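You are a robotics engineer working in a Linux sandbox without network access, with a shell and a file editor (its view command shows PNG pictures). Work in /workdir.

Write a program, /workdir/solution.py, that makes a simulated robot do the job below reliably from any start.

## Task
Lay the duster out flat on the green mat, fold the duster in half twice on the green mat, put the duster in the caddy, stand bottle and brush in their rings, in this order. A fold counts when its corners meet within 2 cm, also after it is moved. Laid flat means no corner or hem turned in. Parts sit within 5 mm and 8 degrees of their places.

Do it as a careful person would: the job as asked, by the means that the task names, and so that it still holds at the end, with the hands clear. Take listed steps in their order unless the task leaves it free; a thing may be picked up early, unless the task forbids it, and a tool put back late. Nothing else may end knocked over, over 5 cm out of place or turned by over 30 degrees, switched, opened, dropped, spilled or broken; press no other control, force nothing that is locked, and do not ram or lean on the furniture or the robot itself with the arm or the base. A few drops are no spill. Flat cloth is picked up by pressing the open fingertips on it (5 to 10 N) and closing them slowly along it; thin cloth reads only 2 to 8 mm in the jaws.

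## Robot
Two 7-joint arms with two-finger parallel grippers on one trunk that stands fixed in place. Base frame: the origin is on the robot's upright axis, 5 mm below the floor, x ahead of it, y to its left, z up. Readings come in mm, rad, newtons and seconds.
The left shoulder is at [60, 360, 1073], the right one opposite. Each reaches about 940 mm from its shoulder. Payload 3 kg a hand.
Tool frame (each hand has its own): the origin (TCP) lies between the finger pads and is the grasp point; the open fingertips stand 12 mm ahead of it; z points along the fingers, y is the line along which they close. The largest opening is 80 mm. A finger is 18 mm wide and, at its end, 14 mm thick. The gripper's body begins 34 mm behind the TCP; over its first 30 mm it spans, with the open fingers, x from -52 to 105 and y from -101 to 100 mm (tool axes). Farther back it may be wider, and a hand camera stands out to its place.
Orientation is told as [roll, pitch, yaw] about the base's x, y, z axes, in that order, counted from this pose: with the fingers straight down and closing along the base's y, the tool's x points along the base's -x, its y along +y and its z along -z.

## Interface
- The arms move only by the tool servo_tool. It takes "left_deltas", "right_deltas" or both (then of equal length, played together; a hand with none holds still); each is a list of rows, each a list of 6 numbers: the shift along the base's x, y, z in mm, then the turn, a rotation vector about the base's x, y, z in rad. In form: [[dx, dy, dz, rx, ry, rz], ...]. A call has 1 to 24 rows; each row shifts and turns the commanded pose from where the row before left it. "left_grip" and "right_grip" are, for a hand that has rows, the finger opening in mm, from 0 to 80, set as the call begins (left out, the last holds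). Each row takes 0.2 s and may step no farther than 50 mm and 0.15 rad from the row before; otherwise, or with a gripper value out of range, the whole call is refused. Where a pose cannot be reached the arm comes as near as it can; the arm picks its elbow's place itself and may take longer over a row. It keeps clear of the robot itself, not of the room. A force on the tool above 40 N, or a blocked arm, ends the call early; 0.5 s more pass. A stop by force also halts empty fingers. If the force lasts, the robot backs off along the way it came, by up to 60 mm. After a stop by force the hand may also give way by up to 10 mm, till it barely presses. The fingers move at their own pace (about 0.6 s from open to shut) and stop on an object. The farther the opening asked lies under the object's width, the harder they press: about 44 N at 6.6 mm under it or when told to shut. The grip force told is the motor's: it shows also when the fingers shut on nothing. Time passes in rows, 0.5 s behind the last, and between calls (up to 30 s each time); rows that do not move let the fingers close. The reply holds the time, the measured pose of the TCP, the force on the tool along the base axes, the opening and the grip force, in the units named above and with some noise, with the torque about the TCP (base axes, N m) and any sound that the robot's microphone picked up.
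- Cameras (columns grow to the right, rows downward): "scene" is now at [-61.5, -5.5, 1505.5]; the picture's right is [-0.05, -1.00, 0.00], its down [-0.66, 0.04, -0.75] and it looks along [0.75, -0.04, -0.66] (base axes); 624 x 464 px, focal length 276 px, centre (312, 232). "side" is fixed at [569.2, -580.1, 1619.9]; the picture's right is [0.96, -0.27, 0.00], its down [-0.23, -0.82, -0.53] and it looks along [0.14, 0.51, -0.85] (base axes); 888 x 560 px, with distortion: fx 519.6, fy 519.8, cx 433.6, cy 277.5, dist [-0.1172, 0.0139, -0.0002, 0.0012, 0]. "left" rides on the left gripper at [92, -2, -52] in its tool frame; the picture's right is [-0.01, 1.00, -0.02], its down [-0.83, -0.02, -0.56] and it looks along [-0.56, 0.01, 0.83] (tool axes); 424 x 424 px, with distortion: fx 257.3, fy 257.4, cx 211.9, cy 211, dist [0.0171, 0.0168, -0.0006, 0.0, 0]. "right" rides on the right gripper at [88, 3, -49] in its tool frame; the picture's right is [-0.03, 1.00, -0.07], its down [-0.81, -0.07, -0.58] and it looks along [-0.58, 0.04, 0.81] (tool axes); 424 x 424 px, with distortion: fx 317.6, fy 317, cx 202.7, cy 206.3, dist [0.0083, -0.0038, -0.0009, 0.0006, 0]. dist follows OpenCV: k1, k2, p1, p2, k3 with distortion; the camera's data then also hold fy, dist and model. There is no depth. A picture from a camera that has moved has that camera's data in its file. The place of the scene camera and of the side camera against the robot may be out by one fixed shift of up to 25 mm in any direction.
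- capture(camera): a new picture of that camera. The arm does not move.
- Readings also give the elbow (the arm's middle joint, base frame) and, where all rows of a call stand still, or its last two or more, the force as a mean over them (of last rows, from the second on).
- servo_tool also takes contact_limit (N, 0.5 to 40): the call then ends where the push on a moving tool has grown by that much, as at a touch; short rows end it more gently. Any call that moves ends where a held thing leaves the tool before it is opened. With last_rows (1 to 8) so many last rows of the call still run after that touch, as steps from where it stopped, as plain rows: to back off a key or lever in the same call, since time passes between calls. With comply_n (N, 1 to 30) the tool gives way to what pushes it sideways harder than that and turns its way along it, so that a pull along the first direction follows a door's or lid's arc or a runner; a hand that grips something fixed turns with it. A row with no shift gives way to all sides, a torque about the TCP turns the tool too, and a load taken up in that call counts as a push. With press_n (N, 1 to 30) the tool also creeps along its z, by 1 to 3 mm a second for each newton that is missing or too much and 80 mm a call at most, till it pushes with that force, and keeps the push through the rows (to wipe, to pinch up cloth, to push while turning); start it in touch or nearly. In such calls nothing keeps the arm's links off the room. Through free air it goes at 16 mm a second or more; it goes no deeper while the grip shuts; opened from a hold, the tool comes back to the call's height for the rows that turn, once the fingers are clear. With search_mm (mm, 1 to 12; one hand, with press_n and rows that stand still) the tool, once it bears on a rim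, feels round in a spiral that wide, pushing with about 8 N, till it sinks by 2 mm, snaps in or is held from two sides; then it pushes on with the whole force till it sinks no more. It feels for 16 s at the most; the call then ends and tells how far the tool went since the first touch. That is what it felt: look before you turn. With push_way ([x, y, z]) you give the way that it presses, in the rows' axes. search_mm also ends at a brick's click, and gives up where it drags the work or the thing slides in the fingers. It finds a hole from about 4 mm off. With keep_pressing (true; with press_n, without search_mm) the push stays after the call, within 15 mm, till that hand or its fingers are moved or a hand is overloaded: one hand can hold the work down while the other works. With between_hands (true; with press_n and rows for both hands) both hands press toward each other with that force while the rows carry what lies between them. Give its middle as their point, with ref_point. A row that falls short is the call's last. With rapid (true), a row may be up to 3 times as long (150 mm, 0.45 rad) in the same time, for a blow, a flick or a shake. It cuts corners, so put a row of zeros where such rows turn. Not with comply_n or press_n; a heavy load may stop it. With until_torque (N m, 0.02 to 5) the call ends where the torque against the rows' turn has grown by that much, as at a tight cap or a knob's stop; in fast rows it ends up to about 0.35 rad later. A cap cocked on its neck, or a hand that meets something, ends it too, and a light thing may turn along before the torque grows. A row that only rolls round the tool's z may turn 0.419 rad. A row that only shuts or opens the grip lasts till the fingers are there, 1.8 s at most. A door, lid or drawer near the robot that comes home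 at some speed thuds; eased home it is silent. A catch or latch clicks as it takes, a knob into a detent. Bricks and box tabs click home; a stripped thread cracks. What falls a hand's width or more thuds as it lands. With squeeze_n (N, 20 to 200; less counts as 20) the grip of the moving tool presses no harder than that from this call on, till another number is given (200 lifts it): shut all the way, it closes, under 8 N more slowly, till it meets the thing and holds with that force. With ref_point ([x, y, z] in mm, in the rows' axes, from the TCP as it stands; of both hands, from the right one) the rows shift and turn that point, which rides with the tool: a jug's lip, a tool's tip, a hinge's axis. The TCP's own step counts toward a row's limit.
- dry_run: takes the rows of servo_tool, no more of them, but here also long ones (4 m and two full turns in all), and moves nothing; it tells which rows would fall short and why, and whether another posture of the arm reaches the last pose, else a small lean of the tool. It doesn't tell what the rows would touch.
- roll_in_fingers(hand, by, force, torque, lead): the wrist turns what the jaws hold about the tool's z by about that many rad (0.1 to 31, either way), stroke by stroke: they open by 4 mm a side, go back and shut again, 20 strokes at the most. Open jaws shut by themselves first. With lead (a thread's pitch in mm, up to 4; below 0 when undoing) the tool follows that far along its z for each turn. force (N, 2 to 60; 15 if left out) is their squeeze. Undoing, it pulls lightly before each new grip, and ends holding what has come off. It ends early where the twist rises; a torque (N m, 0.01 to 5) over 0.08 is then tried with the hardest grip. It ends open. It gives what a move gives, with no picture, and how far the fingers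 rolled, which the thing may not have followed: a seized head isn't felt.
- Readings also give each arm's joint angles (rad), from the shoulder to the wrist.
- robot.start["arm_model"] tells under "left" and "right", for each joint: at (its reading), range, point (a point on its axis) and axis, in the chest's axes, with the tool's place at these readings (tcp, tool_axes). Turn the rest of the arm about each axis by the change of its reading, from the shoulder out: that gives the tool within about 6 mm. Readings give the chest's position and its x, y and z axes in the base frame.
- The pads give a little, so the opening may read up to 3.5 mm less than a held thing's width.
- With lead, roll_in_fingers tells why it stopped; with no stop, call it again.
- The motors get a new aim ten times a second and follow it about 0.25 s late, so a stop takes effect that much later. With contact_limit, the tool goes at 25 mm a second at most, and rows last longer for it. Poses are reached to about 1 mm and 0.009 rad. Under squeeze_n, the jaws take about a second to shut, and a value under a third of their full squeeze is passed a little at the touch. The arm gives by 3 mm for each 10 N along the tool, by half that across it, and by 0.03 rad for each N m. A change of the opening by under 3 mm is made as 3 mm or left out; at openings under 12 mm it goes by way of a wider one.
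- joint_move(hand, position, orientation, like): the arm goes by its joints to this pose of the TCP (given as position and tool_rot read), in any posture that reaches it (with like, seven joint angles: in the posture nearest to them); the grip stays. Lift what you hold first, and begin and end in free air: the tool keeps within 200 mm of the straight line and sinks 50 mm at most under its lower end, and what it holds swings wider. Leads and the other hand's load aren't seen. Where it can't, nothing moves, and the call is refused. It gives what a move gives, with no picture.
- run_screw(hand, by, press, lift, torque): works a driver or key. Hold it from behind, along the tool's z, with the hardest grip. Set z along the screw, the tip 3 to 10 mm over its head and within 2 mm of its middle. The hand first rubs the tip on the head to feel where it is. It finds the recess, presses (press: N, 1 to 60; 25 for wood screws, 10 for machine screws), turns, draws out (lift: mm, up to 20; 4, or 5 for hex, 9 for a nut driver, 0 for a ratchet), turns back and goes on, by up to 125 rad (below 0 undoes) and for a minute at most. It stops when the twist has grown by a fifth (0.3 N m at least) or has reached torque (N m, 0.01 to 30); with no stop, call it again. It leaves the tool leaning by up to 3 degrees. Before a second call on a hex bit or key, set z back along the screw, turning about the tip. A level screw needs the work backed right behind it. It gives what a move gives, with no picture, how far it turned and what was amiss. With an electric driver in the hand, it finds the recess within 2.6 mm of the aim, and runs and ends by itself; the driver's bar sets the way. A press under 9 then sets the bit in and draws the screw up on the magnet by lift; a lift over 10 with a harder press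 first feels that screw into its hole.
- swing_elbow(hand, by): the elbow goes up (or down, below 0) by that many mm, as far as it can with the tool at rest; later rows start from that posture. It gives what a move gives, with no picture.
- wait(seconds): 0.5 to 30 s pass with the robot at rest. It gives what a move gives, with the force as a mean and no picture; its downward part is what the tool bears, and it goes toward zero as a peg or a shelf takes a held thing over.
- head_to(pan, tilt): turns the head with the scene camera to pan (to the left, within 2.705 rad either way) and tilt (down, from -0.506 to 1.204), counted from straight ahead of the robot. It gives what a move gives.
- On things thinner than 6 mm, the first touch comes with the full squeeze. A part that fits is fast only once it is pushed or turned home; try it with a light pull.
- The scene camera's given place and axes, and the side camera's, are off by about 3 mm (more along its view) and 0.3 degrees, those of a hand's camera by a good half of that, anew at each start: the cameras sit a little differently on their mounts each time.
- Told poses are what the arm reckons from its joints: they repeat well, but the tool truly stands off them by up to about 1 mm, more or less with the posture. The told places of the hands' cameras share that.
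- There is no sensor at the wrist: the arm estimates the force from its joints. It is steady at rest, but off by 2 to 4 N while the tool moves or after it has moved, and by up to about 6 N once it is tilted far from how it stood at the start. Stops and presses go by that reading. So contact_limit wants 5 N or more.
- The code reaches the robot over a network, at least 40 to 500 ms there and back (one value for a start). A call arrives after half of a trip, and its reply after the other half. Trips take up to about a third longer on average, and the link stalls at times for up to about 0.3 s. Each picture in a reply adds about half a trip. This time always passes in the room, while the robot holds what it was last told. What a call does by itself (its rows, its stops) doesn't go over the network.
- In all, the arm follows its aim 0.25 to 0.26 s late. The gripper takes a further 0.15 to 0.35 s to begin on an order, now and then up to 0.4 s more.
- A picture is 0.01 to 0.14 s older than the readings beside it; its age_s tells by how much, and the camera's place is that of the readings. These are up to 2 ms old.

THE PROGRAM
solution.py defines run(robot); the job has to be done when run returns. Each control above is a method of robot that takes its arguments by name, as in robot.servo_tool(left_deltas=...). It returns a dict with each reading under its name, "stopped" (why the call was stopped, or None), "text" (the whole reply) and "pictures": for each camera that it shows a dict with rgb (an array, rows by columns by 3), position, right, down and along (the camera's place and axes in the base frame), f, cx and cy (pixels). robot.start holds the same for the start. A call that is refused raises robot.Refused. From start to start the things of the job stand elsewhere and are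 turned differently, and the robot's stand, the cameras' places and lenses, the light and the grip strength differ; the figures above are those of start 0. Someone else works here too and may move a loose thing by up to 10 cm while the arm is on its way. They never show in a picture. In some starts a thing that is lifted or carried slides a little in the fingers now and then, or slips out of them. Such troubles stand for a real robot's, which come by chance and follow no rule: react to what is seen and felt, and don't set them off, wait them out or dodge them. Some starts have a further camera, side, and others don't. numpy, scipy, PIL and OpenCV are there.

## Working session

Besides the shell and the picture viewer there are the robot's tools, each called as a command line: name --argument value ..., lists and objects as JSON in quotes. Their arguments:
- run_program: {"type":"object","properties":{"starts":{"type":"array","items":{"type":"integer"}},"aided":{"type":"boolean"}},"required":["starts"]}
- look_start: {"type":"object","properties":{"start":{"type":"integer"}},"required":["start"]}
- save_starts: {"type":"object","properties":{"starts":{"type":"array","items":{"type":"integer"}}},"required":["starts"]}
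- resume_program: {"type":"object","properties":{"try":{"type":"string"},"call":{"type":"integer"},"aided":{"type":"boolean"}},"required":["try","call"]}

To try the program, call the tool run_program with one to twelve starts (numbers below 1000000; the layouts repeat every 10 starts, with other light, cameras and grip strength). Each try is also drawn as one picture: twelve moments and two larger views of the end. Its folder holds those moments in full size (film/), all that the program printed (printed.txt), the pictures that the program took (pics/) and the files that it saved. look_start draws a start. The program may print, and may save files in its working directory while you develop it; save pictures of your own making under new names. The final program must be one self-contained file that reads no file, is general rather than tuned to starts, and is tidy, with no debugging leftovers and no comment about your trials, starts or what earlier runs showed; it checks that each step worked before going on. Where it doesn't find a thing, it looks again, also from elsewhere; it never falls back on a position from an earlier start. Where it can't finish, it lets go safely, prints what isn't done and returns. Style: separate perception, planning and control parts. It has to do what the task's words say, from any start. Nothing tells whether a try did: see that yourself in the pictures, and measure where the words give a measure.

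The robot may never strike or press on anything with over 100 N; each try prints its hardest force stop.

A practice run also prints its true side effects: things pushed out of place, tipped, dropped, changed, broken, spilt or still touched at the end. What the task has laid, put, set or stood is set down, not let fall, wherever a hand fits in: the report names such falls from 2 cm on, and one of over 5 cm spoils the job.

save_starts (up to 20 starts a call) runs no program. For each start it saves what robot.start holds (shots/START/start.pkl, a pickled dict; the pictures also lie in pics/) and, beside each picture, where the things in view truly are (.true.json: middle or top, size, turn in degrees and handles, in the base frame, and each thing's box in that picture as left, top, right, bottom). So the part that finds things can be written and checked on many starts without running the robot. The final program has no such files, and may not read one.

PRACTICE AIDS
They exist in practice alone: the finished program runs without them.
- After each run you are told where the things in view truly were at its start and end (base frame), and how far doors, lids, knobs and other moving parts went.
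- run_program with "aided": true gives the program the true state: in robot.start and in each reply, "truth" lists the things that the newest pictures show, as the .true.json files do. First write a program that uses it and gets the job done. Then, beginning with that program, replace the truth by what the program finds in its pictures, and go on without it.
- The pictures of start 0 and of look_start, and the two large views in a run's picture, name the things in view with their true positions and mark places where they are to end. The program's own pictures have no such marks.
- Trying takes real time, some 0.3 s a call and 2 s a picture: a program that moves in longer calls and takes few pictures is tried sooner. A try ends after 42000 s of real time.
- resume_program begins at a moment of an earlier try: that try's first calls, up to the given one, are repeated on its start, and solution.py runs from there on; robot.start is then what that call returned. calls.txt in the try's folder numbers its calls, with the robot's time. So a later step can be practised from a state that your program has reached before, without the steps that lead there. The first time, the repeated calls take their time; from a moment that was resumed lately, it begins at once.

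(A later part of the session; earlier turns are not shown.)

```bash
cd /workdir; cat src/p3_planning.py
```

```text
# ----------------------------------------------------------------------------------------------------------------
# Planning
# ----------------------------------------------------------------------------------------------------------------

TIP_INSET = 13.0
PLUCK_INSET = 62.0
TUG_REACH = 900.0
SPLAY = 0.2
SCOOP_DIP = 0.72
SCOOP_REACH = 10.4
SCOOP_POSES = 4
PART_LIFT = 58.0
PART_OPENING = 64.0
PART_STANDOFF = 2.0
FALLEN_PLAY = 20.0
COMPASS = np.arange(16) * np.pi / 8
SKEWS = np.linspace(-0.8, 0.8, 9)

# Paths as (x, z) or (x, z, dip of the jaws), x counted from the table's edge, the far hem or the bay's middle.
FIRST_ARC = ((-292, 52, 0.85), (-258, 98, 1.1), (-195, 132, 1.3), (-122, 114, 1.35), (-62, 58, 1.55), (-19, 28, 1.9))
SECOND_ARC = ((-286, 55, 0.85), (-250, 100, 1.2), (-190, 130, 1.5), (-121, 122, 1.6), (-68, 80, 1.7), (-15, 42, 1.9))
HOIST = ((28, 90, 0.97), (70, 165, 0.97), (110, 215, 0.97), (110, 255, 0.97))
LAY = ((83, 255, 0.97), (83, 200, 0.97), (52, 182, 0.9), (13, 152, 0.9), (-23, 112, 0.9), (-49, 72, 1.05),
       (-65, 43, 1.3))

# How cloth of one, two and four layers is taken: it overhangs the table, the jaws come in at the height under,
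# rise to the grip, read at least thickness when shut, follow the path and open to release.
Ply = namedtuple("Ply", "height overhang under grip thickness path release")
SHEET = Ply(LAYER, 26.0, -4.0, (SCOOP_REACH, 38.0, SCOOP_DIP), 1.0, FIRST_ARC, 30.0)
STRIP = Ply(2 * LAYER, 35.0, 2.0, (SCOOP_REACH, 38.0, SCOOP_DIP), 4.0, SECOND_ARC, 40.0)
STACK = Ply(4 * LAYER, 40.0, 10.0, (23.0, 34.0, 1.1), 7.0, LAY, 40.0)

PALM = np.vstack([
    box_points([-22, 0, 22], np.linspace(-101, 101, 11), [-36]),
    box_points([-32, 32], np.linspace(-101, 101, 5), [-70, -95]),
    box_points([-52], [-30, 0, 30], [-50, -90]),
    box_points([75, 106], [-18, 18], [-34, -68]),
    [at(radius * towards(angle), height) for angle in np.arange(12) * np.pi / 6
     for height, radius in ((-110, 46), (-160, 50), (-210, 56), (-280, 56))],
])


def finger_shapes(opening):
    """A cloud of points around each finger, in the tool's frame."""
    pad = opening / 2
    finger = np.vstack([box_points([-11, 0, 11], [pad - 2, pad + 8, pad + 17], [-12, 13]),
                        box_points([-12, 12], [pad + 5, pad + 50], [-45])])
    return [finger, finger * (1, -1, 1)]


def held_at(pose, shape):
    return pose.point + shape @ pose.axes.T


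def backed_off(pose):
    """The pose from which the hand's camera looks at what the fingers are to take."""
    return shifted(pose, pose.axes @ (-10.0, 0.0, -90.0))


def withdrawn(pose):
    return shifted(pose, 10 * UP - 60 * pose.axes[:, 2])


def carried_over(pose, start, goal):
    """The pose that stands to the goal place as the given one does to the start."""
    axes = turn(UP, goal.yaw - start.yaw)
    return Pose(at(goal.centre) + axes @ (pose.point - at(start.centre)), axes @ pose.axes)


def shifted_plan(plan, shift):
    return plan._replace(poses=[shifted(pose, shift) for pose in plan.poses])


def gap(points, box):
    beside = length((np.abs(spin(points[:, :2] - box.centre, -box.yaw)) - box.half).clip(0)) - box.rounding
    return np.maximum(beside, points[:, 2] - box.top).min()


def between(start, goal):
    """Centres on the way from one place to the other, and how far each is turned from the first."""
    count = 4 + int(abs(goal.yaw - start.yaw) / 0.5)
    return np.linspace(start.centre, goal.centre, count), np.linspace(0, goal.yaw - start.yaw, count)


def drawn_along(corners, index, goals):
    """Where the four corners come to lie when one is drawn to each of the goals, as the cloth does not stretch."""
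    moved = np.tile(np.roll(corners, -index, axis=0), (len(goals), 1, 1))
    for share in np.linspace(0.25, 1, 4):
        moved[:, 0] = corners[index] + share * (goals - corners[index])
        for lead, follower in ((0, 1), (0, 3), (0, 2), (1, 2), (3, 2)):
            span = moved[:, follower] - moved[:, lead]
            taut = DUSTER_SIDE * (1.0 if (follower - lead) % 2 else np.sqrt(2))
            moved[:, follower] -= span * (1 - taut / np.maximum(length(span), taut))[:, None]
    return np.roll(moved, index, axis=1)


def shortfalls(corners, targets):
    """How much closer each two of the corners lie than their targets do."""
    spans, wanted = (length(points[..., None, :] - points[..., None, :, :]) for points in (corners, targets))
    return (wanted - spans).clip(0)


def disorder(corners, targets):
    """How far sets of four corners are from their targets, and from spanning the whole square."""
    return ((corners - targets) ** 2).sum(axis=(-1, -2)) + (shortfalls(corners, targets) ** 2).sum(axis=(-1, -2))


def corner_tip(corners, index):
    return Tip(corners[index], unit(corners[index - 2] - corners[index]), np.pi / 2)


def best_plan(lay_out, choices, good_enough=np.inf):
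    """The best of the plans that lay_out makes for the choices, or the first that is good enough."""
    plans = []
    for choice in choices:
        with suppress(Setback):
            plans.append(lay_out(choice))
            if plans[-1].score >= good_enough:
                break
    if not plans:
        raise Setback("no hand has a clear way")
    return max(plans, key=lambda plan: plan.score)


class Arm:
    """Kinematics of one arm, for many postures at once. The elbow stays up and the wrist unflipped."""

    SEEDS = np.array([[0.0, 0.4, 0.0, 1.8, twist, 1.1, roll] for twist in (0.0, -1.6, 1.6) for roll in (-2.4, 0.8)])

    def __init__(self, model, chest, frame):
        self.reference = np.array(model["at"], float)
        self.low, self.high = np.array(model["range"], float).T
        self.low[[2, 3, 5]], self.high[2] = (-1.2, 0.5, 0.0), 1.2
        self.pivots = frame.from_base(np.add(model["point"], chest))
        self.hinges = np.array([unit(axis) for axis in model["axis"]]) @ frame.axes
        self.tool = Pose(frame.from_base(np.add(model["tcp"], chest)),
                         frame.axes.T @ Rotation.from_matrix(np.transpose(model["tool_axes"])).as_matrix())
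        self.shoulder, elbow, wrist = self.pivots[[1, 3, 5]]
        self.span = length(elbow - self.shoulder) + length(wrist - elbow)
        self.wrist = (self.tool.point - wrist) @ self.tool.axes

    def bearing(self, point):
        return heading(point[:2] - self.shoulder[:2])

    def leaned(self, point, wanted):
        """The wanted axes for the tool at that point, leaning outward no more than the reach demands."""
        for lean in np.arange(0.0, 1.2, 0.04):
            axes = turn(at(towards(self.bearing(point) - np.pi / 2)), lean) @ wanted
            reach = (point - self.shoulder) @ axes
            if np.hypot(length(reach[:2]) - length(self.wrist[:2]), reach[2] - self.wrist[2]) < self.span - 16:
                break
        return axes

    def forward(self, angles):
        """The tool's poses, and the joints' places and axes."""
        axes, shift = np.tile(np.eye(3), (len(angles), 1, 1)), np.zeros((len(angles), 3))
        pivots, hinges = [], []
        for pivot, hinge, change in zip(self.pivots, self.hinges, (angles - self.reference).T):
            pivots.append(axes @ pivot + shift)
            hinges.append(axes @ hinge)
            axes = axes @ Rotation.from_rotvec(change[:, None] * hinge).as_matrix()
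            shift = pivots[-1] - axes @ pivot
        return Pose(axes @ self.tool.point + shift, axes @ self.tool.axes), np.stack(pivots, 1), np.stack(hinges, 1)

    def solve(self, goal, angles, rounds):
        """Postures for the goal poses, and how far they keep from the joints' limits (below 0: out of reach)."""
        for step in range(rounds):
            tool, pivots, hinges = self.forward(angles)
            twist = Rotation.from_matrix(goal.axes @ tool.axes.transpose(0, 2, 1)).as_rotvec()
            error = np.hstack([(goal.point - tool.point) / 300, twist])
            effect = np.concatenate([np.cross(hinges, tool.point[:, None] - pivots) / 300, hinges], axis=2)
            ease = (self.low + 0.5 - angles).clip(0) - (angles - self.high + 0.5).clip(0)
            ease[:, 2] -= 0.3 * angles[:, 2]
            ease *= 0.4 * (step < rounds - 4)
            rest = (error - np.einsum("njk,nj->nk", effect, ease))[..., None]
            damped = effect.transpose(0, 2, 1) @ effect + 0.002 * np.eye(6)
            change = ease + (effect @ np.linalg.solve(damped, rest))[..., 0]
            change /= np.maximum(1, 2 * np.abs(change).max(axis=1, keepdims=True))
            angles = (angles + change).clip(self.low, self.high)
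        return angles, np.minimum(angles - self.low, self.high - angles).min(axis=1) - 20 * length(error)

    def trace(self, paths):
        """For each of the equally long paths: the least margin along it, and its postures."""
        count = len(self.SEEDS)
        angles, postures, margin = np.tile(self.SEEDS, (len(paths), 1)), [], np.inf
        for poses in zip(*paths):
            goal = Pose(*(np.repeat(part, count, axis=0) for part in zip(*poses)))
            angles, spare = self.solve(goal, angles, 9 if postures else 20)
            postures.append(angles)
            margin = np.minimum(margin, spare)
        best = margin.reshape(-1, count).argmax(axis=1) + count * np.arange(len(paths))
        return margin[best], np.stack(postures, axis=1)[best]

    def limbs(self, postures):
        """Points along the forearm and the wrist, for each posture."""
        pivots = self.forward(postures)[1]
        return np.concatenate([np.linspace(pivots[:, 3], pivots[:, 5], 8, axis=1), pivots[:, 6:]], axis=1)


class Planner:
    """Lays out the hands' paths within the arms' reach and clear of the table and the things on it."""

    def __init__(self, arms, edge):
        self.arms, self.edge, self.things = arms, edge, {}
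        self.table = Box(np.array([edge + 2000, 0]), 0.0, 2000.0, 0.0, 0.0)

    def note_caddy(self, caddy):
        """The caddy is three walls, a block that holds the rings, and the room for the duster."""
        far, side = CADDY_HALF - 3
        pieces = (((-far, 0), (0, side)), ((0, side), (far, 0)), ((0, -side), (far, 0)), ((far - 39, 0), (39, side)))
        self.things["caddy"] = [Box(caddy.centre + spin(offset, caddy.yaw), caddy.yaw, half, 5.0, CADDY_RIM)
                                for offset, half in pieces] + [Box(caddy.bay, caddy.yaw, 75.0, 5.0, STACK.height)]

    def note_part(self, part, centre):
        height, radius = np.max(part.profile, axis=0)
        self.things[part.name] = [Box(centre, 0.0, 0.0, radius, height - 24),
                                  Box(centre, 0.0, 0.0, girth(part, part.head) / 2, height + CADDY_FLOOR)]

    def clearance(self, pose, opening):
        palm = held_at(pose, PALM)
        hand = np.vstack([palm] + [held_at(pose, finger) for finger in finger_shapes(opening)])
        return min([gap(palm, self.table)] + [gap(hand, box) for thing in self.things.values() for box in thing])

    def rank(self, hand, options, opening):
        """Plans for those of the (cost, poses) options that are in reach and clear, the best first."""
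        margins, postures = self.arms[hand].trace([poses for _, poses in options]) if options else ([], [])
        plans = []
        for (cost, poses), margin, angles in zip(options, margins, postures):
            room = min(self.clearance(pose, opening) for pose in poses) if margin > 0.02 else 0
            if room > 1:
                plans.append(Plan(hand, poses, angles, 2 * min(margin, 0.35) + min(room, 15) / 20 - cost))
        if not plans:
            raise Setback(f"the {hand} hand has no clear way")
        return sorted(plans, key=lambda plan: -plan.score)

    def choose(self, hand, options, opening=WIDE_OPEN):
        return self.rank(hand, options, opening)[0]

    def choose_pair(self, options, opening):
        """The best plans for both hands at once that keep the palms and the forearms apart."""
        ranked = [[(plan, [held_at(pose, PALM) for pose in plan.poses], self.arms[hand].limbs(plan.postures))
                   for plan in self.rank(hand, options[hand], opening)[:16]] for hand in HANDS]
        pairs = []
        for (left, left_palms, left_limbs), (right, right_palms, right_limbs) in product(*ranked):
            room = min(min(map(distance, left_palms, right_palms)) - 50,
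                       min(map(distance, left_limbs, right_limbs)) - 190,
                       min(map(distance, left_limbs, right_palms)) - 130,
                       min(map(distance, left_palms, right_limbs)) - 130)
            if room > 0:
                score = 0.7 * min(left.score, right.score) + 0.3 * max(left.score, right.score)
                pairs.append(Pair([right, left], score - max(0, 40 - room) / 100))
        if not pairs:
            raise Setback("the hands would be in each other's way")
        return max(pairs, key=lambda pair: pair.score)

    def transit(self, hand, angles, goal, posture):
        """Poses that lead from the present angles to the goal and its posture, over whatever stands between."""
        shares = np.linspace(0, 1, 3 + int(np.abs(posture - angles).max() / 0.35))
        tool = self.arms[hand].forward(angles + shares[:, None] * (posture - angles))[0]
        tool.point[:, 2] = np.maximum(tool.point[:, 2], np.interp(shares, [0, 1], tool.point[[0, -1], 2]))
        poses = []
        for pose in map(Pose, tool.point[1:-1], tool.axes[1:-1]):
            while self.clearance(pose, WIDE_OPEN) < 45 or pose.point[2] < 100:
                pose = raised(pose, 10)
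            poses.append(pose)
        return poses + [goal]

    def lookout(self, hand, camera, target, half, slant=(0.0, 0.0)):
        """A pose whose camera takes in half around the target, beside the fingers.

        The slant is the wanted sideways shift of the camera for each mm of its height.
        """
        mount, focal = camera
        bearing = self.arms[hand].bearing(target)
        aim = mount.axes @ unit([0, -35, focal])
        options = []
        for back in np.arange(0.0, 1.0, 0.12):
            away = unit(at(np.asarray(slant) - back * towards(bearing), 1.0))
            for swing in (0.0, -0.4, 0.4, -0.8, 0.8, -1.4, 1.4, -2.0, 2.0):
                axes = upright(bearing + swing)
                axes = turn(np.cross(away, axes @ aim), np.arccos(min(1.0, -away @ axes @ aim))) @ axes
                eye = target + away * half * focal / 175
                options.append((back + 0.05 * abs(swing), [Pose(eye - axes @ mount.point, axes)]))
        return self.choose(hand, options)

    def watch(self, hand, camera, target, busy):
        """A lookout from the hand's own side that keeps clear of the other hand's plan."""
        aware = self.with_things(hands=[Box(pose.point[:2], 0.0, 110.0, 25.0, 450.0) for pose in busy.poses])
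        return best_plan(lambda slant: aware.lookout(hand, camera, at(target), 200, (0.0, SIDE[hand] * slant)),
                         (0.8, 1.1, 1.5), 1.0)

    def with_things(self, **changes):
        planner = Planner(self.arms, self.edge)
        planner.things = {**self.things, **changes}
        return planner

    def rest(self, hand):
        """A pose out of the other hand's way and out of the head camera's sight."""
        arm, other = self.arms[hand], self.arms["left" if hand == "right" else "right"]
        outward = heading(arm.shoulder - other.shoulder) - SIDE[hand] * 1.45
        return self.choose(hand, [(0, [Pose(arm.shoulder + at(340 * towards(outward), 20), upright(outward))])])

    def touching(self, hand, point, yaw, splay):
        """The pose whose shut fingertips rest on the cloth at that spot, the wrist leaning to the left by splay."""
        axes = self.arms[hand].leaned(at(point, LAYER + FINGERTIP), turn(AHEAD, -splay) @ upright(yaw))
        return Pose(at(point, LAYER + np.abs(axes[2, :2]) @ (9, 14)) - FINGERTIP * axes[:, 2], axes)

    def strokes(self, hand, spots, turns, yaws, splay=0.0):
        """Options that go over the first spot, then to each spot, turned that far from one of the (cost, yaw)."""
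        options = []
        for cost, yaw in yaws:
            poses = [self.touching(hand, spot, yaw + angle, splay) for spot, angle in zip(spots, turns)]
            twist = abs(wrap(yaw + np.mean(turns) - self.arms[hand].bearing(spots[0])))
            lean = max(1 + pose.axes[2, 2] for pose in poses)
            options.append((cost + 0.05 * twist + lean, [raised(poses[0], 80)] + poses))
        return options

    def stroke_pair(self, spots, turns):
        """Both hands stroke along their spots with shut fingers, the wrists leaning apart."""
        yaws = [(0.0, yaw) for yaw in COMPASS]
        return self.choose_pair({hand: self.strokes(hand, spots[hand], turns, yaws, SIDE[hand] * SPLAY)
                                 for hand in HANDS}, 0.0)

    def tug(self, tip, goal, inward, insets):
        """Shut fingers press on the cloth that far within the tip, and draw the tip to the goal, facing that way."""
        yaws = [(0.25 * np.sin(yaw) ** 2, heading(tip.inward) + yaw) for yaw in COMPASS]
        turns = np.linspace(0, wrap(heading(inward) - heading(tip.inward)), 6)

        def lay_out(choice):
            short, inset, hand = choice
            spots = np.linspace(tip.point + inset * tip.inward, goal + inset * inward - (short, 0), 6)
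            spots[:, 0] = spots[:, 0].clip(self.edge + 12)
            plan = self.choose(hand, self.strokes(hand, spots, turns, yaws), 0.0)
            return plan._replace(score=plan.score - (1.2 * short + 0.7 * (inset - TIP_INSET)) / 100)

        return best_plan(lay_out, product((0, 15, 30, 45, 60, 80, 100, 130), insets, HANDS[::-1]), 0.0)

    def spread_place(self, lane):
        """Where the duster is drawn flat: as far on the mat as the arms reach along its far hem."""
        for x in np.arange(-14.0, self.edge + DUSTER_SIDE / 2 + 8, -2.0):
            if self.within_tug(np.linspace(*rectangle(Place((x, lane), 0.0), DUSTER_SIDE / 2 + 8)[1:3], 9)).all():
                break
        return Place(np.array([x, lane]), 0.0)

    def within_tug(self, points):
        return np.min([length(points - arm.shoulder[:2]) for arm in self.arms.values()], axis=0) < TUG_REACH

    def next_tug(self, corners, targets):
        """The tug at a corner that does most to spread the duster to the four targets."""
        shifts = box_points(*[np.arange(-120.0, 121.0, 6.0)] * 2, [0])[:, :2]
        choices = []
        for index, target in enumerate(targets):
            goals = target + shifts
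            goals = goals[(goals[:, 0] > self.edge + 4) & (goals[:, 1] < targets[:, 1].max() + 15)]
            goals = goals[self.within_tug(goals) & (length(goals - corners[index]) > 8)]
            if len(goals):
                gains = disorder(corners, targets) - disorder(drawn_along(corners, index, goals), targets)
                choices.append((gains.max(), index, goals[gains.argmax()]))
        for _, index, goal in sorted(choices, key=lambda choice: -choice[0]):
            with suppress(Setback):
                plan = self.tug(corner_tip(corners, index), goal, corner_tip(targets, index).inward, (20, 34, 48, 62))
                if length(plan.poses[-1].point - plan.poses[1].point) > 6:
                    return plan
        raise Setback("no corner of the duster can be drawn any farther")

    def pluck(self, tip):
        """The fingers pinch the cloth up behind the tip, and lay it down farther in."""
        spots = tip.point + np.outer((PLUCK_INSET, PLUCK_INSET + 50), tip.inward)
        yaws = [(0.25 * np.sin(yaw) ** 2, heading(tip.inward) + yaw) for yaw in COMPASS]

        def lay_out(hand):
            options = self.strokes(hand, spots, (0.0, 0.0), yaws)
            return self.choose(hand, [(cost + 8 * abs(poses[1].axes[2, 1]), poses) for cost, poses in options])

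        return best_plan(lay_out, HANDS[::-1], 0.9)

    def shift_pack(self, start, goal):
        """One wide open hand presses on the middle of the folded cloth and takes it to the goal."""
        centres, turns = between(start, goal)
        yaws = [(0.0, start.yaw), (0.0, start.yaw + np.pi)]
        return best_plan(lambda hand: self.choose(hand, self.strokes(hand, centres, turns, yaws)), HANDS[::-1], 0.9)

    def shift_sheet(self, start, goal):
        """Both hands press on the flat duster, ahead of its middle if they can, and take it to the goal."""
        centres, turns = between(start, goal)

        def lay_out(ahead):
            spots = {hand: [centre + spin((ahead, 100 * SIDE[hand]), start.yaw + angle)
                            for centre, angle in zip(centres, turns)] for hand in HANDS}
            return self.stroke_pair(spots, turns)

        return best_plan(lay_out, (90, 65, 40, 15, -10), 0.5)

    def haul(self, corners, goals):
        """Both hands draw the single layer by its two near corners."""
        return self.stroke_pair({hand: np.linspace(corner, goal, 4) + (48, -32 * SIDE[hand])
                                 for hand, corner, goal in zip(HANDS, corners, goals)}, np.zeros(4))

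    def scoop(self, y, ply, skew, flip, onward=()):
        """Down before the table's edge, in under the overhanging hem at that y, up to the grip and onward."""
        path = [(SCOOP_REACH - back, z, SCOOP_DIP) for back, z in ((65, 110), (60, ply.under), (0, ply.under))]
        return [Pose(np.array([self.edge + x, y, z]), level_jaws(0.0, dip, skew, flip))
                for x, z, dip in (*path, ply.grip, *onward)]

    def folds(self, y, far_hem, ply):
        """Options that scoop up the hem at that y and take it over to that spot of the far hem."""
        options = []
        for lift, steepest, skew, flip in product((0, 9, 18), (1.9, 1.7, 1.5, 1.3), SKEWS, (1, -1)):
            early = 0.7 * lift + 21 * (np.cos(steepest) - np.cos(1.9)) - 10 * max(0.0, skew)
            arc = [*ply.path[:-1], np.add(ply.path[-1], (-early, lift, 0))]
            poses = self.scoop(y, ply, skew, flip) + [
                Pose(at(far_hem + (x, 0), z), level_jaws(0.0, min(dip, steepest), skew, flip)) for x, z, dip in arc]
            options.append((3.5 * skew ** 2 - 0.8 * steepest + 0.03 * lift, poses))
        return options

    def fold_sheet(self, grips, far):
        """Both hands take the hem at their y over to the far hem, which they first draw to x = far or nearer."""
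        def lay_out(x):
            options = {hand: self.folds(y, np.array([x, y]), SHEET) for hand, y in grips.items()}
            plans, score = self.choose_pair(options, SHEET.release)
            return Pair(plans, score - 0.04 * (far - x))

        return best_plan(lay_out, far - np.array([0, 10, 25, 40]), 2.3)

    def stow(self, hand, y, bay):
        """Scoops the stack up by its loose corners, carries it hanging and lays it along a diagonal of the bay."""
        options = []
        for lift, skew, flip, yaw in product((0, 7, 14), SKEWS, (1, -1), (bay.yaw - np.pi / 4, bay.yaw + np.pi / 4)):
            poses = self.scoop(y, STACK, skew, flip, HOIST)
            poses += [Pose(at(bay.centre + x * towards(yaw), z), level_jaws(yaw, dip, skew, flip))
                      for x, z, dip in STACK.path]
            options.append((1.5 * skew ** 2 + 0.08 * lift, poses[:-1] + [raised(poses[-1], lift)]))
        return self.choose(hand, options, STACK.release)

    def seats(self, hand, part, ring):
        """Plans that hold the part over the ring, take it down into the ring and leave it there."""
        options = []
        for lean, swing, roll in product(np.arange(0.35, 1.3, 0.15), np.arange(-10, 11) * 0.15, part.rolls):
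            axes = turn(UP, self.arms[hand].bearing(ring) + swing) @ turn(LEFT, -lean) @ upright(np.pi + roll)
            seat = Pose(at(ring, part.head + CADDY_FLOOR) - PART_STANDOFF * axes[:, 2], axes)
            options.append((0.5 * abs(lean - 0.5) + 0.2 * abs(swing) + abs(roll),
                            [raised(seat, PART_LIFT - CADDY_FLOOR), seat, backed_off(seat)]))
        return self.rank(hand, options, PART_OPENING)

    def room_for_part(self, points):
        """For each thing: how far it is from the points on the table, and its top."""
        return [(gap(points, box._replace(top=np.inf)), box.top) for thing in self.things.values() for box in thing]

    def carry_height(self, spots, radius=36.0):
        """How high a part that takes up that radius has to be on its way along the spots."""
        way = np.linspace([at(spot) for spot in spots[:-1]], [at(spot) for spot in spots[1:]], 16).reshape(-1, 3)
        return max([PART_LIFT] + [top + 20 for room, top in self.room_for_part(way) if room < radius])

    def stand(self, hand, part, spot, ring):
        """A look at the part, its grip and its lift, a low way past whatever stands between, and then a seat."""
        options = []
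        for seat, swing, detour in product(self.seats(hand, part, ring)[:12], np.arange(-3, 4) * 0.4, (0, 45, 90)):
            over = seat.poses[0]
            change = wrap(self.arms[hand].bearing(spot) + swing - heading(over.axes[:, 2]))
            via = 0.3 * spot + 0.7 * ring - detour * unit(over.axes[:2, 2])
            spots = [spot, (spot + via) / 2, via, (via + ring) / 2, ring]
            turns = [turn(UP, share * change) @ over.axes for share in (1, 0.5, 0, 0, 0)]
            way = [Pose(at(point, part.head) - PART_STANDOFF * axes[:, 2], axes) for point, axes in zip(spots, turns)]
            lift = self.carry_height(spots)
            options.append((0.2 * abs(swing) + detour / 250 + (lift - PART_LIFT) / 100 - seat.score,
                            [backed_off(way[0]), way[0], *(raised(pose, lift) for pose in way), *seat.poses]))
        return self.choose(hand, options, PART_OPENING)

    def fallen_grips(self, part, stance, height, any_lean):
        """(cost, pose) of the grips at that height along a fallen part that leave room for the hand, best first."""
        grips, opening = [], girth(part, height) + FALLEN_PLAY
        leans = np.arange(0.5, 2.8 if any_lean else 1.6, 0.25)
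        for roll, lean in product(np.arange(20) * np.pi / 10, np.r_[leans, -leans]):
            across = turn(stance.axis, roll) @ at(towards(heading(stance.axis) - np.pi / 2))
            along = turn(across, lean) @ -stance.axis
            behind = (np.subtract(part.profile, (height, 0)) @ towards(abs(lean))).max()
            for standoff in (2, 7, 12, 16):
                pose = Pose(stance.foot + height * stance.axis - standoff * along,
                            np.c_[np.cross(across, along), across, along])
                lowest = held_at(pose, np.vstack(finger_shapes(opening)))[:, 2].min()
                room = min(lowest, self.clearance(pose, opening), 34 + standoff - behind)
                if room > 1.5:
                    grips.append((standoff / 8 - min(room, 6) / 10 + 0.5 * along[2], pose))
                    break
        return sorted(grips, key=lambda grip: grip[0])

    def set_aside(self, hand, part, stance, height, lying):
        """Grips the fallen part at that height, turns it upright or level and takes it to a free spot of the table."""
        size, radius = lying * np.max(part.profile, axis=0)
        pivot = stance.foot + size / 2 * stance.axis
        spots = [spot for spot in box_points([-90, -20], np.arange(-100, 700, 20), [radius])
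                 if min(self.room_for_part(spot[None]))[0] > 75 + size / 3]
        spot = min(spots, key=lambda spot: length(spot - pivot))
        carry = max(self.carry_height([pivot, spot], 36 + size / 2) + radius + 15, pivot[2] + 40)
        way = [at(pivot, carry)] * 3 + list(np.linspace(at(pivot, carry), at(spot, carry), 3)) + [spot]
        hinge, tilt = at(towards(heading(stance.axis) - np.pi / 2)), np.arccos(stance.axis[2]) - lying * np.pi / 2
        options = []
        for (cost, grip), yaw in product(self.fallen_grips(part, stance, height, lying)[:30], np.arange(-4, 5) * 0.75):
            turns = [turn(UP, yaw * min(k / 5, 1)) @ turn(hinge, tilt * min(k / 3, 1)) for k in range(len(way))]
            poses = [Pose(point + axes @ (grip.point - pivot), axes @ grip.axes) for point, axes in zip(way, turns)]
            options.append((cost + 0.1 * abs(yaw) + lying * (1 + turns[-1][0] @ stance.axis),
                            [withdrawn(grip), grip, *poses, withdrawn(poses[-1])]))
        return self.choose(hand, options, girth(part, height) + FALLEN_PLAY)

    def rescue(self, part, stance, tried):
        """The best way to set the fallen part aside: upright if it can be, and not by a grip that was tried before."""
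        def lay_out(choice):
            hand, lying, height = choice
            plan = self.set_aside(hand, part, stance, height, lying)
            cost = 1.3 * lying + 0.5 * (1 - height / part.head) + 0.6 * tried.count(height)
            return Rescue(plan, height, plan.score - cost)

        return best_plan(lay_out, product(HANDS, (False, True), (part.head, *part.grips)), 1.2)
```

```bash
cd /workdir; ls runs/051_start145 runs/051_start145/film; grep -v "TRUE part" runs/051_start145/printed.txt | cut -c1-220 | tail -50
```

```text
runs/051_start145:
c17.png
c18.png
calls.txt
film
film.png
log.txt
pics
printed.txt
rec.pkl
solution.py
v01.png
v02.png
v03.png
v04.png
v05.png
v06.png
v07.png
v08.png
v09.png
v10.png
v11.png
v12.png
v13.png
v14.png
v15.png
v16.png
v19.png
v20.png
v21.png
v22.png
v23.png
v24.png
v25.png
v26.png
v27.png
v28.png
v29.png
views.pkl

runs/051_start145/film:
00_0s.png
01_19s.png
02_45s.png
03_67s.png
04_94s.png
05_137s.png
06_172s.png
07_248s.png
08_314s.png
09_395s.png
10_549s.png
11_598s.png
Not done, as the fold came out crooked: fold it twice, put it in the caddy, stand the bottle in its ring, stand the brush in its ring.
```

```bash
cd /workdir; cat src/p4_control.py; cat dev/x1.py; cat dev/tail.py; cat dev/rs.py
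```

```text
# ----------------------------------------------------------------------------------------------------------------
# Control
# ----------------------------------------------------------------------------------------------------------------

DOWN = [0, 0, -1]


class Rig:
    """The robot, spoken to in the work frame."""

    def __init__(self, robot, frame):
        self.robot, self.reading = robot, robot.start
        self.whites, self.cameras = {}, {}
        self.frame, self.aims = frame, {}
        self.resync(HANDS)

    def use_frame(self, frame):
        self.frame = frame
        self.resync(HANDS)

    def arms(self):
        start = self.robot.start
        return {hand: Arm(start["arm_model"][hand], start["chest position"], self.frame) for hand in HANDS}

    def pose(self, hand):
        axes = Rotation.from_euler("xyz", self.reading[f"{hand}_tool_rot"]).as_matrix() @ FINGERS_DOWN
        return Pose(self.frame.from_base(self.reading[f"{hand}_position"]), self.frame.axes.T @ axes)

    def angles(self, hand):
        return np.array(self.reading[f"{hand}_joint angles"], float)

    def opening(self, hand):
        return self.reading[f"{hand}_gripper_width"]

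    def holds(self, hand):
        return self.opening(hand) > 1 and self.reading[f"{hand}_finger_force"] > 5

    def resync(self, hands):
        self.aims.update({hand: self.pose(hand) for hand in hands})

    def look(self, camera):
        picture = self.robot.capture(camera=camera)["pictures"][camera]
        fingers = [held_at(self.pose(camera), finger)
                   for finger in finger_shapes(self.opening(camera))] if camera in HANDS else ()
        white = self.whites[camera] if camera in self.whites else table_white(picture["rgb"])
        return View(picture, self.frame, white, fingers)

    def camera(self, hand):
        """The hand camera's pose in the tool's frame, and its focal length."""
        if hand not in self.cameras:
            view, tool = self.look(hand), self.pose(hand)
            self.cameras[hand] = Pose((view.eye - tool.point) @ tool.axes, tool.axes.T @ view.axes), view.picture["f"]
        return self.cameras[hand]

    def order(self, control, **arguments):
        try:
            self.reading = control(**arguments)
        except self.robot.Refused as refusal:
            raise Setback(f"the robot refused a move ({refusal})") from refusal

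    def servo(self, rows, grip, **options):
        for hand in rows:
            options[f"{hand}_deltas"] = rows[hand]
            if grip is not None:
                options[f"{hand}_grip"] = float(grip)
        self.order(self.robot.servo_tool, **options)
        return self.reading["stopped"]

    def glide(self, paths, step=40.0, swing=0.14, grip=None, **options):
        """Leads the hands together through their poses. Returns why they were stopped, or None."""
        rows = {hand: [] for hand in paths}
        for goals in zip(*paths.values()):
            changes = np.array([np.r_[goal.point - self.aims[hand].point,
                                      Rotation.from_matrix(goal.axes @ self.aims[hand].axes.T).as_rotvec()]
                                for hand, goal in zip(paths, goals)])
            count = 1 + int(max(length(changes[:, :3]).max() / step, length(changes[:, 3:]).max() / swing))
            for hand, goal, change in zip(paths, goals, changes):
                rows[hand] += [(change.reshape(2, 3) @ self.frame.axes.T / count).ravel().tolist()] * count
                self.aims[hand] = goal
        for first in range(0, max(map(len, rows.values())), 24):
            if self.servo({hand: rows[hand][first:first + 24] for hand in paths}, grip, **options):
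                self.resync(paths)
                return self.reading["stopped"]
        self.resync([hand for hand in paths if length(self.pose(hand).point - self.aims[hand].point) > 2.5])
        return None

    def arrived(self, hand, goal, tolerance=8.0):
        pose = self.pose(hand)
        twist = Rotation.from_matrix(pose.axes @ goal.axes.T).magnitude()
        return length(pose.point - goal.point) < tolerance and twist < 0.1

    def move(self, paths, **options):
        """Glides, and makes sure that the hands got there."""
        stopped = self.glide(paths, **options)
        if stopped:
            raise Setback(f"a move was cut short ({stopped})")
        if not all(self.arrived(hand, poses[-1], 14.0) for hand, poses in paths.items()):
            raise Setback("a hand fell short of its place")

    def pause(self, hands, rows, grip=None, **options):
        self.servo({hand: [[0.0] * 6] * rows for hand in hands}, grip, **options)
        if options or self.reading["stopped"]:
            self.resync(hands)

    def rise(self, hands, height, **options):
        self.glide({hand: [raised(self.aims[hand], height)] for hand in hands}, **options)

    def take_posture(self, hand, pose, posture):
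        orientation = Rotation.from_matrix(self.frame.axes @ pose.axes @ FINGERS_DOWN).as_euler("xyz")
        self.order(self.robot.joint_move, hand=hand, position=self.frame.to_base(pose.point).tolist(),
                   orientation=orientation.tolist(), like=posture.tolist())
        self.resync([hand])

    def turn_head(self, pan, tilt):
        self.order(self.robot.head_to, pan=pan, tilt=tilt)

    def press_down(self, poses, above, force):
        """Lowers the hands on to what lies at most that far above the poses, and presses on it."""
        self.move({hand: [raised(pose, above)] for hand, pose in poses.items()}, step=25)
        self.glide({hand: [pose] for hand, pose in poses.items()}, step=2.5, contact_limit=5)
        for _ in range(5):
            heights = {hand: self.pose(hand).point[2] for hand in poses}
            self.pause(poses, 3, press_n=force, push_way=DOWN)
            if all(heights[hand] - self.pose(hand).point[2] < 6 for hand in poses):
                return
        raise Setback("the fingers found nothing to press on")

    def lower(self, hand, goal):
        """Lowers what the hand holds until it bears on something. Returns how far that is above the goal."""
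        self.glide({hand: [raised(goal, -4)]}, step=3, contact_limit=9)
        return self.pose(hand).point[2] - goal.point[2]

    def insert(self, hand, goal):
        """Lowers what the hand holds into a hole, feeling for it from its rim. Returns whether it went in."""
        if self.lower(hand, goal) > 22 and self.holds(hand):
            self.pause([hand], 2, press_n=8, push_way=DOWN, search_mm=7)
            log("searched", self.pose(hand).point - goal.point, self.reading["text"][-300:])  #D
            self.lower(hand, raised(self.pose(hand), goal.point[2] - self.pose(hand).point[2]))
        return self.pose(hand).point[2] - goal.point[2] < 22
PEEK = False
def peek(job, hands): tell("peek")
def hook_tip(job, tip):
    C = own(); log("tip error", tip.point - C[2, :2], tip.inward, tip.angle)
    return tip


# ---- debug tail
import time, pickle, traceback, builtins
np.set_printoptions(precision=1, suppress=True, linewidth=220, legacy="1.25")
_LOG = open("log.txt", "w"); _G = dict(n=0, truth={}, t0=time.time(), t=0, job=None, views=[])
def log(*a): builtins.print(f"[{time.time()-_G['t0']:4.0f}/{_G['t']:5.1f}]", *[round(x, 2) if isinstance(x, float) else x for x in a], file=_LOG, flush=True)
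def own():
    d = _G["truth"].get("duster")
    return _G["job"].rig.frame.from_base(np.array(d["own_corners"])) if d else None
def tell(tag):
    C = own()
    if C is None: return
    d = _G["truth"]["duster"]; near = [f"{i}{j}:{length(C[i] - C[j]):.0f}/{length((C[i] - C[j])[:2]):.0f}" for i in range(4) for j in range(i + 1, 4) if length(C[i] - C[j]) < 90]
    if len(near) == 6:
        a = heading(C.mean(0) - _G["job"].rig.frame.from_base(d["centre"])) - np.pi / 4; D = (C - C[1]) @ turn(UP, a)
        near.append("STK " + "".join(str(D[i].round().astype(int).tolist()) for i in (0, 3, 2)).replace(" ", "") + f" {cdist(C, C).max():.0f}/{cdist(C[:, :2], C[:, :2]).max():.0f}")
    log("  TRUE", tag, C.round().astype(int).tolist(), "open", d["lies_open"], "top", round(d["top_z"] - _G["job"].rig.frame.origin[2]), *near)
def show(charts, borders, tag="v"):
    for chart in charts:
        im = np.uint8((chart.rgb / chart.view.white * 200).clip(0, 255))[..., ::-1].copy(); im[~chart.seen] //= 2
        for b in borders:
            q = np.int32((b - chart.corner) / chart.cell); im[q[::3, 0], q[::3, 1]] = (255, 255, 0)
        im = im[::-1, ::-1].copy(); C = own()
        for i, q in enumerate(C if C is not None else []):
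            r, c = np.array(im.shape[:2]) - 1 - np.int32((chart.drawn(q[:2], q[2]) - chart.corner) / chart.cell)
            cv2.circle(im, (int(c), int(r)), 3, (255, 0, 0), 1); cv2.putText(im, str(i), (int(c) + 5, int(r)), 0, 0.5, (255, 0, 0))
        _G["n"] += 1; cv2.imwrite(f"{tag}{_G['n']:02d}.png", im)
    if tag == "v": tell(f"v{_G['n']}")
def true_part(part):
    t = _G["truth"].get({"bottle": "shelf cleaner bottle", "brush": "round shelf brush"}[part.name])
    return _G["job"].rig.frame.from_base(t["centre"]) if t else np.full(3, np.nan)
def true_tilt(part): return _G["truth"].get({"bottle": "shelf cleaner bottle", "brush": "round shelf brush"}[part.name], {}).get("tilt")
def true_ring(near):
    t = _G["truth"].get("caddy"); F = _G["job"].rig.frame
    if not t: return np.full(2, np.nan)
    return min((F.from_base(t["centre"])[:2] + spin(RING_OFFSET * (1, k), np.radians(t["yaw"] + 90) - F.yaw) for k in (1, -1)), key=lambda c: length(c - near))
def true_bay():
    T = _G["truth"]
    return spin(np.subtract(T["duster"]["centre"], T["caddy_top"]["top"])[:2], -np.radians(T["caddy_top"]["yaw"] + 90)) if "caddy_top" in T else None
_REC = {}
def rec(key, **kw):
    rig = _G["job"].rig; d = _G["truth"].get("duster")
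    _REC[key] = dict(kw, C=own(), centre=d and rig.frame.from_base(d["centre"]), pose={h: tuple(rig.pose(h)) for h in HANDS}, w={h: rig.opening(h) for h in HANDS}, call=_G.get("calls"), view=len(_G["views"]), edge=_G["job"].table.edge)
def peek(job, hands):
    if PEEK:
        for h in hands: job.rig.look(h)
        tell("peek")
def variant(*v):
    x = v[_G["rng"].integers(len(v))]; log("VARIANT", x); return x
PEEK = False
def hook_tip(job, tip): return tip
def hook_task(job, left): return False
def hook_offset(): return 0
def save_state(job, tag):
    r = job.rig; s = r.robot.start
    _REC["state_" + tag] = dict(call=_G["calls"], arm_model=s["arm_model"], frame=(r.frame.origin, r.frame.yaw), table=tuple(job.table), whites=r.whites, caddy=(*job.caddy[:3], [tuple(x) for x in job.caddy.rings]), spots={p.name: v for p, v in job.spots.items()}, resting=set(job.resting))
    log("STATE", tag, _G["calls"])
class _Spy:
    def __init__(self, robot): self._r = robot; self.start = self._note(robot.start); self.Refused = robot.Refused
    def _note(self, r):
        _G["t"] = r.get("time_s", _G["t"]); tr = r.get("truth") or []
        for t in tr.get("things", tr) if isinstance(tr, dict) else tr: _G["truth"][t["name"] + ("_top" if "top" in t else "")] = t
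        if _G["job"] and own() is not None: _REC["last"] = dict(C=own(), centre=_G["job"].rig.frame.from_base(_G["truth"]["duster"]["centre"]))
        return r
    def __getattr__(self, name):
        def call(**kw):
            r = self._note(getattr(self._r, name)(**kw)); _G["calls"] = _G.get("calls", 0) + 1
            if r.get("stopped") and ("contact_limit" not in kw or "40" in r["stopped"]): log("  STOP", name, r["stopped"][:150])
            return r
        return call
_init, _look, _run = Job.__init__, Rig.look, run
def _spy_init(self, robot): _G["job"] = self; _init(self, robot)
def _spy_look(self, camera):
    v = _look(self, camera); _G["views"].append(dict(camera=camera, picture=v.picture, white=v.white, free=v.free, truth=dict(_G["truth"]), frame=(self.frame.origin, self.frame.yaw), n=_G["n"], t=_G["t"])); return v
Job.__init__, Rig.look = _spy_init, _spy_look
def setup(robot): pass
def run(robot):
    _G["rng"] = np.random.default_rng(int(sum(1000 * p["f"] + p["cx"] for p in robot.start["pictures"].values())))
    setup(robot)
    try: _run(_Spy(robot))
    except Exception: log(traceback.format_exc())
    log("END calls", _G.get("calls")); pickle.dump(_REC, open("rec.pkl", "wb")); pickle.dump(dict(views=_G["views"], table=_G["job"].table and tuple(_G["job"].table)), open("views.pkl", "wb"))
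import sys,glob,pickle,numpy as np
from scipy.spatial.distance import cdist
np.set_printoptions(precision=1,suppress=True,linewidth=200,legacy='1.25')
def I(v): return ','.join(f'{x:+.0f}' for x in np.ravel(v))
def stk(r):
    C=r['C']; d=C.mean(0)-r['centre']; a=np.arctan2(d[1],d[0])-np.pi/4; c,s=np.cos(a),np.sin(a)
    return (C-C[1])@np.array([[c,-s,0],[s,c,0],[0,0,1]])
def S(r):
    D=stk(r); return ' '.join(I(D[i,:2]) for i in (0,3,2))+f" ={cdist(D[:,:2],D[:,:2]).max():.0f}/{cdist(D,D).max():.0f}"
def J(r,h):
    p,A=r['pose'][h]; n=A[:,1]*np.sign(A[0,1]); return f"{h[0]} z{p[2]:.0f} d{np.arctan2(np.hypot(*n[:2]),n[2]):.1f} s{np.arcsin(np.cross([0,0,1],n)@A[:,2]/np.hypot(*n[:2])):+.1f}"
def norm(R):
    if 'flat' in R:
        C=R['flat']['C'][:,:2]; o=[int((C@d).argmax()) for d in ((-1,-1),(1,-1),(1,1),(-1,1))]
        for r in R.values():
            if r.get('C') is not None: r['C']=r['C'][o]
    return R
def recs(names):
    for n in names:
        for d in sorted(glob.glob(f'/workdir/runs/{n}_*')):
            try: yield d.split('start')[-1],norm(pickle.load(open(d+'/rec.pkl','rb')))
            except FileNotFoundError: print(d,'no rec')
if __name__=='__main__':
    R=list(recs([a for a in sys.argv[1:] if a[0]!='-'])); Q='-q' in sys.argv; P=(lambda *a:None) if Q else print
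    print('fold1'); T=[]
    for s,r in R:
        if 'fold1' not in r: print(s,'-'); continue
        o=[]; row=[]
        for k,(h,n,f) in enumerate((('right',0,1),('left',3,2))):
            p=r['release1']['pose'][h][0]; C=r['fold1']['C']; row+=[*(C[n]-C[f])]
            o.append(f"{J(r['release1'],h)} hem{r['miss1']['hems'][k]:.0f} miss {I(r['miss1']['misses'][k])} l{r['release1']['C'][n,2]-p[2]:.0f} t-x {C[n,0]-p[0]:.0f} gap {I(C[n]-C[f])}")
        P(s,' | '.join(o)); T.append(row)
    print('mean',np.mean(T,0),'sd',np.std(T,0)); print('fold2'); T=[]
    for s,r in R:
        if 'fold2' not in r: print(s,'-'); continue
        h=r['release2']['hands'][0]; p=r['release2']['pose'][h][0]; C=r['fold2']['C']; T.append(stk(r['fold2'])[[0,3,2],:2].ravel())
        P(s,J(r['release2'],h),f"w{r['scoop2']['w'][h]} err{I(r['edge2']['err'][0])} yaw{r['edge2']['yaw']:+.2f} miss",I(r['miss2']['misses'][0]),'held',I(r['release2']['C'][3]-p),I(r['release2']['C'][2]-p),'t-x',I((C[3]-p)[:2]),'|',S(r['fold2']))
    print('mean',np.mean(T,0),'sd',np.std(T,0)); print('stow'); T=[]; U=[]
    for s,r in R:
        if 'bay' not in r: print(s,'-'); continue
        h=r['release4']['hands'][0]; T.append(stk(r['bay'])[[0,3,2],:2].ravel()); U.append(T[-1]-stk(r['fold2'])[[0,3,2],:2].ravel())
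        P(s,J(r['release4'],h),f"w{r['scoop4']['w'][h]} edge",S(r['edge4']),'| bay',S(r['bay']),'off',I(r['bay']['off']),f"{r['bay']['yaw']:+.2f}")
    print('mean',np.mean(T,0),'sd',np.std(T,0)); print('change',np.mean(U,0),'sd',np.std(U,0))
```

```bash
cd /workdir; grep -v "TRUE part" runs/051_start145/log.txt | cut -c1-240 | tail -48
```

```text
[ 417/304.1] tug right [-153.  113.] [-167.  113.] 0.0
[ 442/320.9]   TRUE v14 [[-168, -186, 2], [146, -175, 2], [128, 138, 6], [-174, 127, 4]] open 0.98 top 14
[ 442/320.9] quad [-16.4 -27.6] 0.04 [310. 324. 313. 316.] [0. 5. 4. 1.] 7 0.98
[ 450/329.0]   TRUE v15 [[-168, -186, 2], [146, -175, 2], [128, 138, 6], [-174, 127, 4]] open 0.98 top 14
[ 450/329.0] quad [-14.6 -23.7] 0.04 [309. 324. 317. 316.] [0. 4. 4. 1.] 7 0.99
[ 479/352.6]   TRUE v16 [[-228, -187, -16], [78, -185, 2], [75, 129, 6], [-232, 127, -10]] open 0.98 top 8
[ 479/352.6] hems [-25.  -26.8] [2.5 2.5]
[ 498/370.3] scooped [(2.8, array([-198.2, -154.8,   39.2]), array([10.,  0.,  2.])), (2.9, array([-199.7,   94. ,   38.6]), array([10.,  0.,  0.]))]
[ 498/370.3]   TRUE peek [[-218, -178, 43], [78, -185, 2], [75, 129, 6], [-213, 118, 50]] open 0.95 top 51
[ 536/377.4] corner right [ -11.3 -189.7] [ -16.1 -186.8]
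[ 539/377.4] corner left [-11.3 129.3] [-17.5 125.4]
[ 560/381.7] release [[-7.0, -8.0], [-9.0, -8.0]] [(2.7, array([-8. , -9. ,  0.3])), (2.9, array([-9.8, -7.9,  0.1]))]
[ 560/381.7]   TRUE peek [[-35, -196, 44], [-18, -184, 2], [-22, 125, 7], [-53, 114, 46]] open 0.49 top 46 01:47/21 23:51/33
[ 581/395.0]   TRUE v19 [[-13, -191, 20], [-17, -183, 2], [-34, 129, 5], [-19, 116, 13]] open 0.5 top 25 01:20/9 23:21/20
[ 581/395.0] quad [-95.6 -34.7] 0.03 [155. 327. 155. 321.] [3. 7. 3. 1.] 6 0.5
[ 603/413.0]   TRUE v20 [[49, -141, 19], [41, -135, 2], [-90, 133, 5], [-72, 126, 13]] open 0.49 top 25 01:20/10 23:21/19
[ 603/413.0] quad [-87.2 -33.4] 2.01 [308. 157. 319. 162.] [3. 5. 8. 9.] 9 0.49
[ 603/413.0] at edge [-95.  30.] 0.44 [[-95.0, -204.0], [-226.0, 74.0], [-84.0, 141.0], [56.0, -145.0]]
[ 637/435.7]   TRUE v21 [[45, -231, 19], [42, -221, 2], [43, 72, 5], [58, 60, 14]] open 0.46 top 31 01:20/10 23:21/19
[ 637/435.7] quad [-21.9 -77.5] 1.54 [281. 161. 312. 163.] [ 2.  2. 12. 16.] 12 0.46
[ 637/435.7] at edge [-22.4 -45.4] -0.03 [[-110.0, -218.0], [-95.0, 62.0], [65.0, 78.0], [52.0, -233.0]]
[ 667/456.3]   TRUE v22 [[43, -203, 20], [41, -193, 2], [67, 114, 5], [82, 102, 14]] open 0.47 top 27 01:21/10 23:21/19
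[ 672/462.6]   TRUE v23 [[43, -203, 20], [41, -193, 2], [67, 114, 5], [82, 102, 14]] open 0.47 top 27 01:21/10 23:21/19
[ 672/462.6] quad [ -5.1 -45. ] 1.48 [289. 166. 328. 153.] [ 2.  0. 19. 14.] 13 0.48
[ 672/462.6] at edge [ -7.2 -16.8] -0.09 [[-98.0, -185.0], [-70.0, 102.0], [96.0, 114.0], [52.0, -211.0]]
[ 699/480.1]   TRUE v24 [[45, -187, 20], [43, -177, 2], [73, 126, 5], [88, 113, 14]] open 0.47 top 29 01:21/10 23:21/19
[ 704/486.4]   TRUE v25 [[45, -187, 20], [43, -177, 2], [73, 126, 5], [88, 113, 14]] open 0.47 top 29 01:21/10 23:21/19
[ 704/486.4] quad [ -0.1 -31.1] 1.46 [283. 167. 332. 151.] [ 3.  0. 18. 13.] 14 0.48
[ 704/486.4] at edge [-2.9 -7.1] -0.11 [[-92.0, -164.0], [-65.0, 118.0], [102.0, 125.0], [54.0, -203.0]]
[ 716/503.0] scooped [(0.0, array([-199.1, -163.9,   37.1]), array([10.,  0.,  2.]))]
[ 716/503.0]   TRUE peek [[45, -187, 20], [43, -177, 2], [73, 126, 5], [88, 113, 14]] open 0.47 top 29 01:21/10 23:21/19
[ 720/509.9] SETBACK the jaws missed the hem
[ 763/537.0]   TRUE v26 [[-82, -171, 19], [-85, -161, 2], [-73, 125, 5], [-60, 111, 14]] open 0.49 top 26 01:20/10 23:21/19
[ 763/537.0] quad [-155.9  -24.6] 1.55 [288. 164. 315. 152.] [ 5. 14. 15.  4.] 11 0.46
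[ 763/537.0] at edge [6.3 7.4] -0.02 [[-237.0, -169.0], [-233.0, 119.0], [-69.0, 133.0], [-86.0, -181.0]]
[ 789/552.7]   TRUE v27 [[-87, -176, 19], [-90, -166, 2], [-83, 123, 5], [-70, 110, 14]] open 0.48 top 25 01:20/10 23:20/18
[ 789/552.7] quad [-160.8  -28. ] 1.56 [292. 159. 318. 149.] [15. 12. 11.  5.] 13 0.45
[ 789/552.7] at edge [-0.6  3.5] -0.01 [[-238.0, -174.0], [-237.0, 118.0], [-78.0, 131.0], [-90.0, -187.0]]
[ 806/564.8] scooped [(4.8, array([-198.7,   66.5,   37.6]), array([-10.,  -0.,  -2.]))]
[ 806/564.8]   TRUE peek [[-88, -177, 19], [-92, -167, 2], [-81, 126, 5], [-68, 112, 14]] open 0.46 top 48 01:20/11 23:21/19
[ 847/572.8] corner left [-12.3 172.3] None
[ 871/577.8] release [[0.0, 0.0]] [(4.8, array([ 0.8, -0.9,  0.5]))]
[ 871/577.8]   TRUE peek [[-247, 50, -65], [-210, 48, -75], [-132, 204, 2], [-151, 167, 5]] open 0.32 top 57 01:38/37 23:42/42
[ 889/588.1]   TRUE v28 [[-248, 49, -66], [-213, 46, -77], [-131, 204, 2], [-151, 168, 5]] open 0.33 top 32 01:37/35 23:41/41
[ 892/591.1]   TRUE v29 [[-248, 49, -66], [-213, 46, -77], [-131, 204, 2], [-151, 168, 5]] open 0.33 top 32 01:37/35 23:41/41
[ 892/591.1] quad [-127.5  116.1] 0.58 [136. 161. 271. 144.] [11.  9. 35. 21.] 18 0.26
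[ 892/591.1] FAILURE the fold came out crooked
[ 896/598.2] END calls 245
```

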